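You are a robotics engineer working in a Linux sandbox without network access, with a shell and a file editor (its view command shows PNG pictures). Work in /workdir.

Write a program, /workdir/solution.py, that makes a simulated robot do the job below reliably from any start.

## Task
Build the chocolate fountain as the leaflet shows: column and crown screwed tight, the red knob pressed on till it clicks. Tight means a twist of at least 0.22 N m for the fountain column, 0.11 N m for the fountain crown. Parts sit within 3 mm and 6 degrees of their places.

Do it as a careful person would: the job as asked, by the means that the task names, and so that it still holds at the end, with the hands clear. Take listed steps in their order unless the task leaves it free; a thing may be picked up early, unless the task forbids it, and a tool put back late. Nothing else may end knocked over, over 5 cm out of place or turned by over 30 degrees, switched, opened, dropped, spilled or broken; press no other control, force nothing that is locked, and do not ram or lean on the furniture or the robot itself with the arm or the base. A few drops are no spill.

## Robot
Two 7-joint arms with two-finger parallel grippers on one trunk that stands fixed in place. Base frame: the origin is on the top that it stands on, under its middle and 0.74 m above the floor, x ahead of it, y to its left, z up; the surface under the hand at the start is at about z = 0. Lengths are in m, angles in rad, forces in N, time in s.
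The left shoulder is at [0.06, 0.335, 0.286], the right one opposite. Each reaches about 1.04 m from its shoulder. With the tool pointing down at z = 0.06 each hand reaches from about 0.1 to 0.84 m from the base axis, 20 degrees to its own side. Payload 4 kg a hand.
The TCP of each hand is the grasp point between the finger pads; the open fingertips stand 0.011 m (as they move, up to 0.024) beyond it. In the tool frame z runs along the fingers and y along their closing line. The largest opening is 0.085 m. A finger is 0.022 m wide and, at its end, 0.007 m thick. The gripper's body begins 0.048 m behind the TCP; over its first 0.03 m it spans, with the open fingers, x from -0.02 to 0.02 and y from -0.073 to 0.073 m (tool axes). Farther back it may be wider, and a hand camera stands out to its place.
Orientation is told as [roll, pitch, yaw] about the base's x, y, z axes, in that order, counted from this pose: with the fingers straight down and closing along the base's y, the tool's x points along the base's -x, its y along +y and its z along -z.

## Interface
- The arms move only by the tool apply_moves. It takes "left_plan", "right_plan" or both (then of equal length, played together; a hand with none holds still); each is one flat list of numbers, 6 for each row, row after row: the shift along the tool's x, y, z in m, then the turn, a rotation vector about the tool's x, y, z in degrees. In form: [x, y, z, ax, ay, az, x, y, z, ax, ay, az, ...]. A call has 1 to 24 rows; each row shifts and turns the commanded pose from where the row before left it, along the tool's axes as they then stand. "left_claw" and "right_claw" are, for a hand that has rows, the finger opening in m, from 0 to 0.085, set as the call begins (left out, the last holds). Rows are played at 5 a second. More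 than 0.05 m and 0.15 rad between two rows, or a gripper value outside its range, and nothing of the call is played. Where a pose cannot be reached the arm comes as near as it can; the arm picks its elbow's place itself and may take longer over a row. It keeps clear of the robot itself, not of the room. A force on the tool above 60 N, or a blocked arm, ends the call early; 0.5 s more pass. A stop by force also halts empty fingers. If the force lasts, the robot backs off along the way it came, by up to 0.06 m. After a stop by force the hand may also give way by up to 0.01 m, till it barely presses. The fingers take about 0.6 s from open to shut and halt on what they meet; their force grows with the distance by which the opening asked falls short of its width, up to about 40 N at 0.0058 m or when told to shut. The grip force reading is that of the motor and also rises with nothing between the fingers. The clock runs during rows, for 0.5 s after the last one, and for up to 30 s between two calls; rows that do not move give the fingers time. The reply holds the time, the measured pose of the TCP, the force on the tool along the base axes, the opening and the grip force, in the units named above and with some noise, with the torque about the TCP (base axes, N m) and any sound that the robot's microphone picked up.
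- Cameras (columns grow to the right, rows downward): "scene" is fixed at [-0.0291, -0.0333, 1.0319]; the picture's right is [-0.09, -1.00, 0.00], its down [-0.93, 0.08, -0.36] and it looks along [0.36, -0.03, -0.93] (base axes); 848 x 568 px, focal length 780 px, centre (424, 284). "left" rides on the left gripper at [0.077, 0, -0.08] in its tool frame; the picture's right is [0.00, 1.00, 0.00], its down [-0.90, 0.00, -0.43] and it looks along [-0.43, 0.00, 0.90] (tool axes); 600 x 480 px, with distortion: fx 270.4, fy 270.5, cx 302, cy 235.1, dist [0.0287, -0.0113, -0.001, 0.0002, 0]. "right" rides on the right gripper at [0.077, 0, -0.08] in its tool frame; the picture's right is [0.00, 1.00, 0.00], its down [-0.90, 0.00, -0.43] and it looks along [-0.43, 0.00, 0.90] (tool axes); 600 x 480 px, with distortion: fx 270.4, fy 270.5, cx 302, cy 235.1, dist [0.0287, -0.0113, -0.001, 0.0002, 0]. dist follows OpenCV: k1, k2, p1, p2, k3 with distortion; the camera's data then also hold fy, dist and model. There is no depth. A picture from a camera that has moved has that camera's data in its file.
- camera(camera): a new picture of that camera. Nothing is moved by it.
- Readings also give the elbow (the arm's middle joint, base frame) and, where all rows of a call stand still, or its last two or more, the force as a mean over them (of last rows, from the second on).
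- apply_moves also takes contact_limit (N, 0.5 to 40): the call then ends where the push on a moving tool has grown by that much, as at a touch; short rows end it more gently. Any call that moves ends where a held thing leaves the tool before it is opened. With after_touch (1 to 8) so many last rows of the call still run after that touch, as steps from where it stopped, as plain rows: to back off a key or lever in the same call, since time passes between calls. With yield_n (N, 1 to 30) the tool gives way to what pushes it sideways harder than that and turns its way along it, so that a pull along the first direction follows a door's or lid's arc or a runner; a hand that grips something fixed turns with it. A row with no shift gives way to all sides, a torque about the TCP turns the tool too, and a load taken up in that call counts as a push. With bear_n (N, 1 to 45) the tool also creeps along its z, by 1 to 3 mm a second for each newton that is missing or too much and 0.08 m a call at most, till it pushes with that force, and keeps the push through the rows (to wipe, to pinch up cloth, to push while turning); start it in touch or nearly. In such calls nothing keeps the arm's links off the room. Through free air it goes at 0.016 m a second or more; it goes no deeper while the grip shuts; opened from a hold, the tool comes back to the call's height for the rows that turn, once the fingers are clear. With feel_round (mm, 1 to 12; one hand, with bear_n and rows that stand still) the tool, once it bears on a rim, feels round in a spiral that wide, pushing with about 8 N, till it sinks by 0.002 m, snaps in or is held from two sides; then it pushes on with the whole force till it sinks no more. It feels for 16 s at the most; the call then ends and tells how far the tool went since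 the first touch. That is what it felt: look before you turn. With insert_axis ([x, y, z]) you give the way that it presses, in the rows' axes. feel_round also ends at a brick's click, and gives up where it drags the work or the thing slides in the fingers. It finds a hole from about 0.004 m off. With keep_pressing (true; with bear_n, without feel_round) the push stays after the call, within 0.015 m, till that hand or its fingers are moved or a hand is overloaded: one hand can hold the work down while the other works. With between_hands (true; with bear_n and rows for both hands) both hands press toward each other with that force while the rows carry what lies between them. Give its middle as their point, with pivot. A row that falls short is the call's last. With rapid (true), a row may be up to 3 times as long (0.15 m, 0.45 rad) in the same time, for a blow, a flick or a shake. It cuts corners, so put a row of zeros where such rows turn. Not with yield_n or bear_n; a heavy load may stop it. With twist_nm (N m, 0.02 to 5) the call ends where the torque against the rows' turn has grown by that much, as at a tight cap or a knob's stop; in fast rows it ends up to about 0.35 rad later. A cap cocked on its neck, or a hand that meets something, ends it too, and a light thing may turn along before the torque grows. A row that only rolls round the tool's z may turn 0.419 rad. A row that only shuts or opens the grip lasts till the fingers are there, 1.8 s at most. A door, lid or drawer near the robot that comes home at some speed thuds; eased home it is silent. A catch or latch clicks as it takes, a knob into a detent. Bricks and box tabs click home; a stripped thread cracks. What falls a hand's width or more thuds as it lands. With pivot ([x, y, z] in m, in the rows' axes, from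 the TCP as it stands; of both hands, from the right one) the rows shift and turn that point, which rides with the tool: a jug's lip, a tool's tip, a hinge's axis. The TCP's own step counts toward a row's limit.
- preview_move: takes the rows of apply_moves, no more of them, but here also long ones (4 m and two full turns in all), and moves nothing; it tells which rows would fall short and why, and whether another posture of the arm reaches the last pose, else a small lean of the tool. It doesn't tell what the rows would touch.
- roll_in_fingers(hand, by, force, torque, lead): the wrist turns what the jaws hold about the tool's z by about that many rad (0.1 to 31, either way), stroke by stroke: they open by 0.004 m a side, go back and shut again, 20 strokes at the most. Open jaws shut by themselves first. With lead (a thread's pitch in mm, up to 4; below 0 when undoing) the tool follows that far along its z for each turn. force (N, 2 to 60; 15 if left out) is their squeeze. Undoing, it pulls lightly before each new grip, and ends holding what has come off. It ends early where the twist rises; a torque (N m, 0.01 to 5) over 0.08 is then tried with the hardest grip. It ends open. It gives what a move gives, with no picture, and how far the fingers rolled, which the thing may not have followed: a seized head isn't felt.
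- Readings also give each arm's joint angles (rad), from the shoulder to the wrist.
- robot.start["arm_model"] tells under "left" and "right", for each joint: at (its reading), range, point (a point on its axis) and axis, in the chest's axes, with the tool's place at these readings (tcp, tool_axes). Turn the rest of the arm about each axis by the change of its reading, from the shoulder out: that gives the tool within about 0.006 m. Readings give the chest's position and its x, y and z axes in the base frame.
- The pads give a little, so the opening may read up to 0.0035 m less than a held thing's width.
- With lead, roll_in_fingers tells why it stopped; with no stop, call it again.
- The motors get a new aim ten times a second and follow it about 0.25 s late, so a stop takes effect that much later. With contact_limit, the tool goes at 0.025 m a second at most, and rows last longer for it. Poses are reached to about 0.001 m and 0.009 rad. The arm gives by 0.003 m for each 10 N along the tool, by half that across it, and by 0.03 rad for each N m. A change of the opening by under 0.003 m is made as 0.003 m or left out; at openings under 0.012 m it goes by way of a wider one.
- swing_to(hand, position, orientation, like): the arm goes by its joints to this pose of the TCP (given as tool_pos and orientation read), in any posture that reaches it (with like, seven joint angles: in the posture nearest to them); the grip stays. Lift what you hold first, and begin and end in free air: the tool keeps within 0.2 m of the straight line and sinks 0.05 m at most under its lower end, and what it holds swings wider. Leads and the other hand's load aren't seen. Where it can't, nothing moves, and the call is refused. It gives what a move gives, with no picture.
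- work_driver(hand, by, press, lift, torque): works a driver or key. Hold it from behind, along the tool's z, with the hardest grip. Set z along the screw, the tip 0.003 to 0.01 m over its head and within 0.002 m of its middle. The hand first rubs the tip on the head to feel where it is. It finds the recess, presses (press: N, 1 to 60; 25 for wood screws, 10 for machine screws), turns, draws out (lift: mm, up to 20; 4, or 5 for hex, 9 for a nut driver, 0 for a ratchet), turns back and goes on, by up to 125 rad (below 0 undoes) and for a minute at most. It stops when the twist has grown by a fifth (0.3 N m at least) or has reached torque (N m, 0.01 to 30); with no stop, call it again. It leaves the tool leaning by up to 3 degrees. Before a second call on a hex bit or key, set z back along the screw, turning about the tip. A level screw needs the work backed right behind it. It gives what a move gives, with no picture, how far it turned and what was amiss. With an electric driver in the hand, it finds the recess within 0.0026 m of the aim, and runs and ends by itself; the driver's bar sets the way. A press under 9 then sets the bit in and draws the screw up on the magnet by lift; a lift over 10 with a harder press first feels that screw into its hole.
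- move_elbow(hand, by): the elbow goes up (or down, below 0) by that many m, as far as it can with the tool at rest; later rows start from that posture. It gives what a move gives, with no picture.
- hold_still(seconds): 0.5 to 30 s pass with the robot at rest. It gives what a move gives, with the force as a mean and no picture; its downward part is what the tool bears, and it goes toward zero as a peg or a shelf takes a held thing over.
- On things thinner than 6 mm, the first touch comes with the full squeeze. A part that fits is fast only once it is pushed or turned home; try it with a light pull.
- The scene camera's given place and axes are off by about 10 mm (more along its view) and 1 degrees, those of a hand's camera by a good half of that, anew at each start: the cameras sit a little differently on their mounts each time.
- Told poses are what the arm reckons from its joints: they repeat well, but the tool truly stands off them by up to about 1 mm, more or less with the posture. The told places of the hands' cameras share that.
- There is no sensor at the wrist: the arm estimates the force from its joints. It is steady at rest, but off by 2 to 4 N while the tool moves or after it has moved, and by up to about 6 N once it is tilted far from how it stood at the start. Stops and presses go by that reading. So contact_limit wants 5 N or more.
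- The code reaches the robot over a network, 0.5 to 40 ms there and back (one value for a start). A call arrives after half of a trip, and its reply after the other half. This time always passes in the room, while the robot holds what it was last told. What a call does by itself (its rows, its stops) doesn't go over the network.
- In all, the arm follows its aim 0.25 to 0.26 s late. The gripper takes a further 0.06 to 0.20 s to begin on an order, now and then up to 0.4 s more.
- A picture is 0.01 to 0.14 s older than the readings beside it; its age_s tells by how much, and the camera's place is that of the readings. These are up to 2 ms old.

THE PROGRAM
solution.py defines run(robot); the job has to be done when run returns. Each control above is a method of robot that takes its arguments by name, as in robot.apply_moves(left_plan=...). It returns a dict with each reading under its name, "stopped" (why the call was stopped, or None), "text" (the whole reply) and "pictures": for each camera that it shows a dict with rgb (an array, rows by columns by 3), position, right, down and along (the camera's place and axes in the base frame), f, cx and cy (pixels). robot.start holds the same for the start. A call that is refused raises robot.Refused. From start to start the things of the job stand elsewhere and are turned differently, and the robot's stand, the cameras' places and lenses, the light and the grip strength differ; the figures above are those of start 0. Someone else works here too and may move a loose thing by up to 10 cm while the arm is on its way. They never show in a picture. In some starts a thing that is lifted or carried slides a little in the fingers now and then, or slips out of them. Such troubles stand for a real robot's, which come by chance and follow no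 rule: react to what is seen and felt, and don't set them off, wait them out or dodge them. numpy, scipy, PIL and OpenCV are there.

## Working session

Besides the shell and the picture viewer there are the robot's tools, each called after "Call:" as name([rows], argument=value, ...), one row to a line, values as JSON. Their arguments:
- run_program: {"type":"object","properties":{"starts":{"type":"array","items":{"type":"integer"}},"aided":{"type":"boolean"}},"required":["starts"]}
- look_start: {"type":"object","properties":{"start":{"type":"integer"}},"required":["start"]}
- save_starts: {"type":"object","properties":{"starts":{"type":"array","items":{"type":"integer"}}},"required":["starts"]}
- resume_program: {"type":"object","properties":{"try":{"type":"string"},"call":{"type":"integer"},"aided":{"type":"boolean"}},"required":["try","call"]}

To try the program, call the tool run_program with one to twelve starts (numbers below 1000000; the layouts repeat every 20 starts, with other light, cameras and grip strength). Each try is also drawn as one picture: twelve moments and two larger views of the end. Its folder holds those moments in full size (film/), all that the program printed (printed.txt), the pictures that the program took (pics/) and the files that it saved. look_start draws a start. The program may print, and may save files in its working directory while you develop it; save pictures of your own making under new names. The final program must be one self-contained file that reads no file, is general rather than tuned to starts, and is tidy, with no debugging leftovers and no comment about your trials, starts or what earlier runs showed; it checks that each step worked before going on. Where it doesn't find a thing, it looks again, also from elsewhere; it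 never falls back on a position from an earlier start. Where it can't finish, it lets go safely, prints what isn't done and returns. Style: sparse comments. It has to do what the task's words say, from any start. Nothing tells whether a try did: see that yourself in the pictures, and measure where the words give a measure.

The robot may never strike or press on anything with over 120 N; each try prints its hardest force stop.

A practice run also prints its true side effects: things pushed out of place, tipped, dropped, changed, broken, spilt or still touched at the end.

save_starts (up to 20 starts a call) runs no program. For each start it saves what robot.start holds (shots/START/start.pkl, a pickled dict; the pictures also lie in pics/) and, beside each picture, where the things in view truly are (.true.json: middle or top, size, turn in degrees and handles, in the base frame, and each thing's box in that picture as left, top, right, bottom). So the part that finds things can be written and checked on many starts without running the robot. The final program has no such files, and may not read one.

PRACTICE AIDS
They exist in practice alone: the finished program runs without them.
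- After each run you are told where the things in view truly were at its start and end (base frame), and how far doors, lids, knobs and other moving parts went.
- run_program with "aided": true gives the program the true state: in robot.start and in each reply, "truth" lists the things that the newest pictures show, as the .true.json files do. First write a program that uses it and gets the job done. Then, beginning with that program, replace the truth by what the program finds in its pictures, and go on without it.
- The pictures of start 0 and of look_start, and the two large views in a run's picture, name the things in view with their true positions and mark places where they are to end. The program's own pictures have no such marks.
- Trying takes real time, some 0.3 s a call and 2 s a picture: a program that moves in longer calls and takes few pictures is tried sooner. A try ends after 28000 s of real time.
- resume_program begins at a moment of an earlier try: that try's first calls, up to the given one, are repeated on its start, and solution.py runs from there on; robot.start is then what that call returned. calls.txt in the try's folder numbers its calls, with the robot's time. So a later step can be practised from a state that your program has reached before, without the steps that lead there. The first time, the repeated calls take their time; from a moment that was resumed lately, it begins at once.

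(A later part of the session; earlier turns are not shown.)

```bash
cd /workdir && cat src/g_job.py dev.py
```

```text
class Job:
    def __init__(self, robot):
        self.cell = Cell(robot)
        self.sight = Sight(self.cell)
        self.arm = self.cell.arms[0]
        self.steps = []
        for name in PARTS:
            self.steps.append((f'put on the {name}', self.put_on, name))
            if name in TORQUES:
                self.steps.append((f'screw the {name} tight', self.screw, name))
        self.steps.append(('press the knob home', self.press, 'knob'))

    def build(self):
        self.sight.survey()
        while self.steps:
            task, step, name = self.steps[0]
            for attempt in range(6):
                try:
                    step(name)
                    break
                except Trouble as trouble:
                    print(f'While trying to {task}: {trouble}.')
                    if attempt == 5:
                        raise
                    self.back_off()
            self.steps.pop(0)
        self.cell.park(self.arm)

    def back_off(self):
        arm = self.arm
        p, R = arm.pose
        if not arm.held and p[2] < self.cell.ceiling:
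            arm.grip(0.085 if arm.opening > 0.03 else 0.03)
            arm.line(p - 0.04 * R[:, 2])
        self.cell.rise(arm)

    def pick_ways(self, arm, name, lean):
        foot, axis = self.cell.places[name]
        grip, hand, back = grasp(name, lean)
        for azimuth in range(0, 360, 15):
            frame = tilted(axis) @ spin(azimuth)
            p, R = foot + frame @ grip, frame @ hand
            hover = p - back * R[:, 2]
            lifted = flat(p - foot) + flat(foot) + UP * (self.cell.ceiling + grip[2])
            yield Way(R, [flat(hover) + UP * max(hover[2], self.cell.headroom(arm, R)), hover, p, lifted],
                      abs(lean) / 60)

    def place_ways(self, name, foot, axis, hand):
        """Ways onto the fountain for a part that lies so in the axes of a hand turned so."""
        cell = self.cell
        base = flat(cell.places['base'][0])
        top = base + UP * cell.shape('base').height
        back = grasp(name, PARTS[name].leans[0])[2]
        for azimuth in range(0, 360, 15):
            R = spin(azimuth) @ tilted(hand @ axis).T @ hand
            over, seated = (base + UP * z - R @ foot for z in (cell.ceiling, PARTS[name].rest))
            ray = R[:, 2] - UP * max(0, 0.65 + R[2, 2])
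            clear = seated - back * R[:, 2]
            yield Way(R, [aimed(top, R, ray, over[2]), over, seated, clear, flat(clear) + UP * (top[2] + 0.06)], 0)

    def choose_grasp(self, name):
        """The arm and the way of taking a part that also let it be put on."""
        options = []
        for arm in self.cell.arms:
            for lean in PARTS[name].leans:
                grip, hand, _ = grasp(name, lean)
                take = self.cell.plan(arm, self.pick_ways(arm, name, lean), PARTS[name].opening, name)
                put = take and self.cell.plan(arm, self.place_ways(name, -grip @ hand, UP @ hand, hand),
                                              PARTS[name].opening, 'base')
                if put:
                    options.append((take.cost + put.cost + 0.3 * (arm is not self.arm), arm, lean, take))
        if not options:
            raise Trouble(f'there is no way to take the {name}')
        return min(options, key=lambda option: option[0])[1:]

    def pick(self, name):
        cell, part = self.cell, PARTS[name]
        arm, lean, plan = self.choose_grasp(name)
        self.arm, R = arm, plan.R
        cell.travel(arm, plan)
        arm.grip(part.opening)
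        foot, axis = cell.places[name]
        grip, pivot = plan.points[2] - foot, grasp(name, lean)[0][2]
        aim = plan.points[2]
        arm.go(plan.points[1], R)
        for stage in ('hover', 'grip'):
            if not self.sight.locate(arm.look(), name):
                self.back_off()
                self.sight.search(name)
                raise Trouble(f'the {name} was not where it had been seen')
            now = cell.places[name]
            shift = now[0] + grip + pivot * (now[1] - axis) - aim
            if np.linalg.norm(shift) > (0.015 if stage == 'hover' else 0.004):
                raise Trouble(f'the {name} has been moved')
            aim = aim + shift
            if stage == 'hover':
                arm.settle(aim + plan.points[1] - plan.points[2], R)
                arm.go(aim, R, step=0.01, contact_limit=8)
        arm.settle(aim, R)
        arm.grip(0.0)
        if not part.width - 0.0035 < arm.opening < part.width + 0.004:
            raise Trouble(f'the fingers did not close on the {name}')
        arm.hold(name, cell.places.pop(name))
        try:
            arm.go(arm.pose[0] + UP * 0.035, R, step=0.01)
            self.sight.in_hand(arm, arm.look())
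            cell.rise(arm)
        except Trouble:
            if not arm.held:
                cell.places[name] = now
            raise

    def put_on(self, name):
        if not self.arm.held:
            if name not in self.cell.places:
                self.sight.search(name)
            self.pick(name)
        cell, arm, part = self.cell, self.arm, PARTS[name]
        plan = cell.plan(arm, self.place_ways(name, *arm.held[1:], arm.pose[1]), part.opening, 'base')
        cell.travel(arm, plan)
        expected = cell.places['base'][0]
        view = arm.look()
        self.sight.in_hand(arm, view)
        if not self.sight.locate(view, 'base'):
            self.sight.search('base')
            raise Trouble('the base was not where it had been seen')
        if np.linalg.norm(cell.places['base'][0] - expected) > 0.02:
            raise Trouble('the base has been moved')
        seat = self.sight.seat(view, name)
        self.line_up(seat + UP * cell.ceiling)
        for height in part.sights:
            self.lower(seat, height, touch=height < cell.shape('base').height)
            view = arm.look()
            self.sight.in_hand(arm, view)
            seat = self.sight.seat(view, name)
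            self.line_up(seat + UP * arm.held_pose[0][2])
        self.insert(name, seat)
        self.release(name)

    def line_up(self, foot):
        """Brings the held part upright with its foot to this point."""
        arm = self.arm
        arm.settle(foot, tilted(arm.held_pose[1]).T @ arm.pose[1], arm.held[1])

    def lower(self, seat, height, touch=True):
        """Lowers the held part along the axis; tells whether it met something."""
        arm = self.arm
        if not touch:
            arm.go(arm.pose[0] + seat + UP * height - arm.held_pose[0])
            return False
        while arm.held_pose[0][2] > height + 0.001:
            foot = arm.held_pose[0]
            if arm.line(arm.pose[0] + seat + UP * max(height, foot[2] - 0.05) - foot, step=0.004, contact_limit=6):
                return True
            if arm.held_pose[0][2] > foot[2] - 0.0005:
                break
        return False

    def insert(self, name, seat):
        arm, rest = self.arm, PARTS[name].rest
        for attempt in range(3):
            self.lower(seat, rest - 0.004)
            if arm.held_pose[0][2] < rest + 0.002:
                return
        arm.play(np.zeros((5, 6)), bear_n=10, feel_round=4, insert_axis=(-arm.pose[1][2]).tolist())
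        self.lower(flat(arm.held_pose[0]), rest - 0.004)
        if arm.held_pose[0][2] > rest + 0.002:
            raise Trouble(f'the {name} did not go down to its seat')

    def release(self, name):
        cell, arm, part = self.cell, self.arm, PARTS[name]
        p, R = arm.pose
        arm.held = None
        arm.play(np.vstack([np.r_[0.001 * R[2], 0, 0, 0], np.zeros((3, 6))]), part.opening)
        arm.go(p - grasp(name, part.leans[0])[2] * R[:, 2], R, step=0.015)
        cell.built[name] = part.rest
        pose, score = fit([arm.look()], SHAPES[name], cell.level(name), (0.002, 0.003, 0.03), cell.others(name))
        if score < SEEN or np.linalg.norm(pose[0] - cell.level(name)[0]) > 0.004 or pose[1][2] < np.cos(0.08):
            del cell.built[name]
            if score > SEEN:
                cell.places[name] = pose
            raise Trouble(f'the {name} does not sit right')

    def come_over(self, name, grip_height, opening, wound=False):
        """Brings a hand straight above a part of the fountain, and tells where that part's top is."""
        cell = self.cell
        base = flat(cell.places['base'][0])
        hover = base + UP * (cell.shape('base').height + 0.04)
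        options = []
        for arm in cell.arms:
            ways = [Way(orient(yaw), [hover + UP * 0.02, base + UP * grip_height], 0) for yaw in range(0, 360, 15)]
            if wound:
                ways = [way for way in ways
                        if -2.6 < arm.chain.postures(hover[None], way.R, 1)[0, 6] * arm.chain.signs[6] < -2.1]
            plan = cell.plan(arm, ways, opening, 'base')
            if plan:
                options.append((plan.cost + (arm is not self.arm), arm, plan))
        if not options:
            raise Trouble(f'no hand reaches the {name}')
        _, arm, plan = min(options, key=lambda option: option[0])
        self.arm = arm
        cell.travel(arm, plan)
        arm.go(hover, plan.R, claw=opening)
        view = arm.look()
        if not self.sight.locate(view, 'base'):
            self.sight.search('base')
        if np.linalg.norm(flat(cell.places['base'][0]) - base) > 0.015:
            raise Trouble('the fountain has been moved')
        pose, score = fit([view], SHAPES[name], cell.level(name), (0.0015, 0.002, 0.01), cell.others(name))
        if score < SEEN:
            raise Trouble(f'the {name} was not seen on the fountain')
        return carried(pose, UP * SHAPES[name].height), plan.R

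    def screw(self, name):
        cell, part = self.cell, PARTS[name]
        height = cell.built[name] + grasp(name, 0)[0][2]
        top, R = self.come_over(name, height, part.opening, wound=True)
        arm = self.arm
        arm.settle(flat(top) + UP * arm.pose[0][2], R)
        arm.go(flat(top) + UP * height, R, step=0.01, contact_limit=8)
        arm.settle(flat(top) + UP * height, R)
        turned, wound = 0.0, arm.joints[6]
        while turned < 25:
            reply = arm.call('roll_in_fingers', hand=arm.side, by=4.2, force=25, torque=TORQUES[name],
                             lead=THREAD_PITCH * 1000)
            turned += reply['fingers rolled']
            if reply['stopped']:
                break
            back = np.degrees(abs(arm.joints[6] - wound))
            arm.play(np.tile([0, 0, 0, 0, 0, -back / 14], (14, 1)), part.opening)
            arm.settle(flat(top) + UP * (height - min(THREAD_LENGTH, turned * THREAD_PITCH / (2 * np.pi))), R)
        arm.grip(part.opening)
        arm.go(flat(top) + UP * (top[2] + 0.04))
        cell.built[name] = part.rest - THREAD_LENGTH
        if not reply['stopped']:
            raise Trouble(f'the {name} did not come tight')

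    def press(self, name):
        cell = self.cell
        top, R = self.come_over(name, cell.shape('base').height + 0.02, PARTS[name].opening)
        arm = self.arm
        arm.grip(0.0)
        touch = top + UP * finger_reach(0.0)
        arm.settle(touch + UP * 0.006, R)
        heard = ''
        if not arm.line(touch - UP * 0.006, step=0.002, contact_limit=6):
            raise Trouble(f'the fingers did not meet the {name}')
        for force in (20, 32, 45):
            heard += arm.play(np.zeros((8, 6)), bear_n=force)['text']
            if 'snap' in heard or 'click' in heard:
                break
        arm.go(touch + UP * 0.02, R)
        if 'snap' not in heard and 'click' not in heard:
            raise Trouble(f'the {name} did not click')


def run(robot):
    job = Job(robot)
    try:
        job.build()
        print('The fountain is built.')
    except Trouble as trouble:
        print(f'Stopped: {trouble}. Not done: {", ".join(task for task, _, _ in job.steps)}.')
import pickle, sys, time, traceback
np.set_printoptions(precision=4, suppress=True, linewidth=220)
_LONG = {'base':'fountain base','basin':'fountain basin','column':'fountain column','auger':'fountain auger','large tier':'large fountain tier','middle tier':'middle fountain tier','small tier':'small fountain tier','crown':'fountain crown','knob':'auger knob'}
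_D = dict(n=0, looks=[], fits=[], truth={}, depth=0, t0=time.process_time(), job=None)
def _who(k=2, n=3):
    f = sys._getframe(k); out = []
    while f and len(out) < n:
        if f.f_code.co_name not in ('call', 'play', 'line', '<lambda>', '<listcomp>', '<dictcomp>', '_wrapped', '_fit', '_detect', 'build', '_look'): out.append(f.f_code.co_name)
        f = f.f_back
    return '<'.join(out)
class _Robot:
    def __init__(s, r): s.r, s.start, s.Refused = r, r.start, r.Refused
    def __getattr__(s, name):
        def _wrapped(**k):
            try: r = getattr(s.r, name)(**k)
            except s.r.Refused as e:
                print('REFUSED', name, e, k if name != 'apply_moves' else ''); raise
            _D['n'] += 1
            if name == 'camera':
                _D['truth'] = {t['name']: t for t in r.get('truth', [])}; _D['pic'] = r['pictures'][k['camera']]
            elif name != 'hold_still':
                h = k.get('hand') or ('left' if 'left_plan' in k else 'right')
                extra = [l[:110] for l in r['text'].split('\n') if not l.startswith(('time:', 'left_', 'right_', 'chest', 'left joints', 'right joints'))]
                dq = ' dq %.2f' % np.abs(np.array(r[h + '_joint angles']) - k['like']).max() if 'like' in k else ''
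                print('  #%d %.0fs %s %s p%s o%s F%s w%.4f q%s%s %s' % (_D['n'], r['time'], h[0], _who(), np.array(r[h + '_tool_pos']), np.degrees(r[h + '_orientation']).round(1), r[h + '_wrist_force'], r[h + '_grip_width'], np.round(r[h + '_joint angles'], 1), dq, ('>> ' + str(extra)) if extra else ''))
            return r
        return _wrapped
_look0, _fit0, _detect0, _mount0, _run0 = Arm.look, fit, detect, solve_mount, run
def _look(self):
    v = _look0(self); v.index = len(_D['looks']); v.truth = _D['truth']
    P = dict(_D['pic']); P['rgb'] = cv2.imencode('.png', np.asarray(P['rgb']))[1]
    _D['looks'].append(dict(side=self.side, picture=P, tool=v.tool, opening=v.opening, mount=self.mount.copy(), truth=_D['truth'], call=_D['n'], who=_who()))
    return v
Arm.look = _look
def _name(shape): return next((n for n, s in SHAPES.items() if s is shape), 'stack%d' % len(getattr(shape, 'sections')))
def _report(kind, views, shape, start, pose, score, others, extra):
    n = _name(shape); err = ''
    t = views[-1].truth.get(_LONG.get(n, 'fountain base'))
    if t and pose is not None:
        h = SHAPES.get(n, SHAPES['base']).height
        err = ' err %s tilt %s' % (((pose[0] + pose[1] * h / 2 - t['centre']) * 1000).round(1), t['tilt'])
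    print('     %s v%s %s %s: %.2f %s%s' % (kind, [v.index for v in views] if len(views) < 3 else 'all', _who(3, 2), n, score, '' if pose is None else '%s ax%s' % (pose[0], pose[1][:2].round(3)), err))
    _D['fits'].append(dict(kind=kind, views=[v.index for v in views], mount=[getattr(v, 'used', None) for v in views], name=n, start=start, pose=pose, score=score, others=[(_name(s), p) for s, p in others], extra=extra, who=_who(3, 2), built=dict(_D['job'].cell.built)))
def _fit(views, shape, pose, spread, others=(), pivot=0.0):
    r = _fit0(views, shape, pose, spread, others, pivot)
    if not _D['depth'] and 'survey' not in _who(2, 1): _report('fit', views, shape, pose, *r, others, (spread, pivot))
    return r
def _detect(views, shape, middle, half, z, taken=(), doubt=0.001):
    _D['depth'] += 1
    r = _detect0(views, shape, middle, half, z, taken, doubt)
    _D['depth'] -= 1
    _report('det', views, shape, middle, *r, taken, (half, z, doubt))
    return r
def solve_mount(sightings, mount):
    r = _mount0(sightings, mount); print('     mount', len(sightings), (r[0][:3] * 1000).round(1), np.degrees(r[0][3:]).round(2), 'misfit %.2f' % r[1]); return r
_remount0 = View.remount
def _remount(self, mount): self.used = mount; _remount0(self, mount)
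View.remount = _remount
fit, detect = _fit, _detect
_init0 = Job.__init__
def _init(self, robot): _init0(self, robot); _D['job'] = self
Job.__init__ = _init
for _m in ('put_on', 'screw', 'press'):
    def _mk(f, m):
        def _wrapped(self, name):
            print('==', m, name, 'cpu %.0f' % (time.process_time() - _D['t0']))
            c = self.cell
            _D.setdefault('states', {})[_D['n']] = dict(step=(m, name), places=dict(c.places), built=dict(c.built), far=c.far, left=c.left, fixtures=c.fixtures, mounts=[a.mount for a in c.arms], held=[a.held for a in c.arms], parked=[a.parked for a in c.arms], arm=c.arms.index(self.arm), steps=len(self.steps))
            return f(self, name)
        return _wrapped
    setattr(Job, _m, _mk(getattr(Job, _m), _m))
def run(robot):
    try: _run0(_Robot(robot))
    except Exception: traceback.print_exc(file=sys.stdout)
    finally:
        pickle.dump({k: _D.get(k) for k in ('looks', 'fits', 'states')}, open('log.pkl', 'wb'))
        print('calls', _D['n'], 'looks', len(_D['looks']), 'cpu %.0f' % (time.process_time() - _D['t0']))
```

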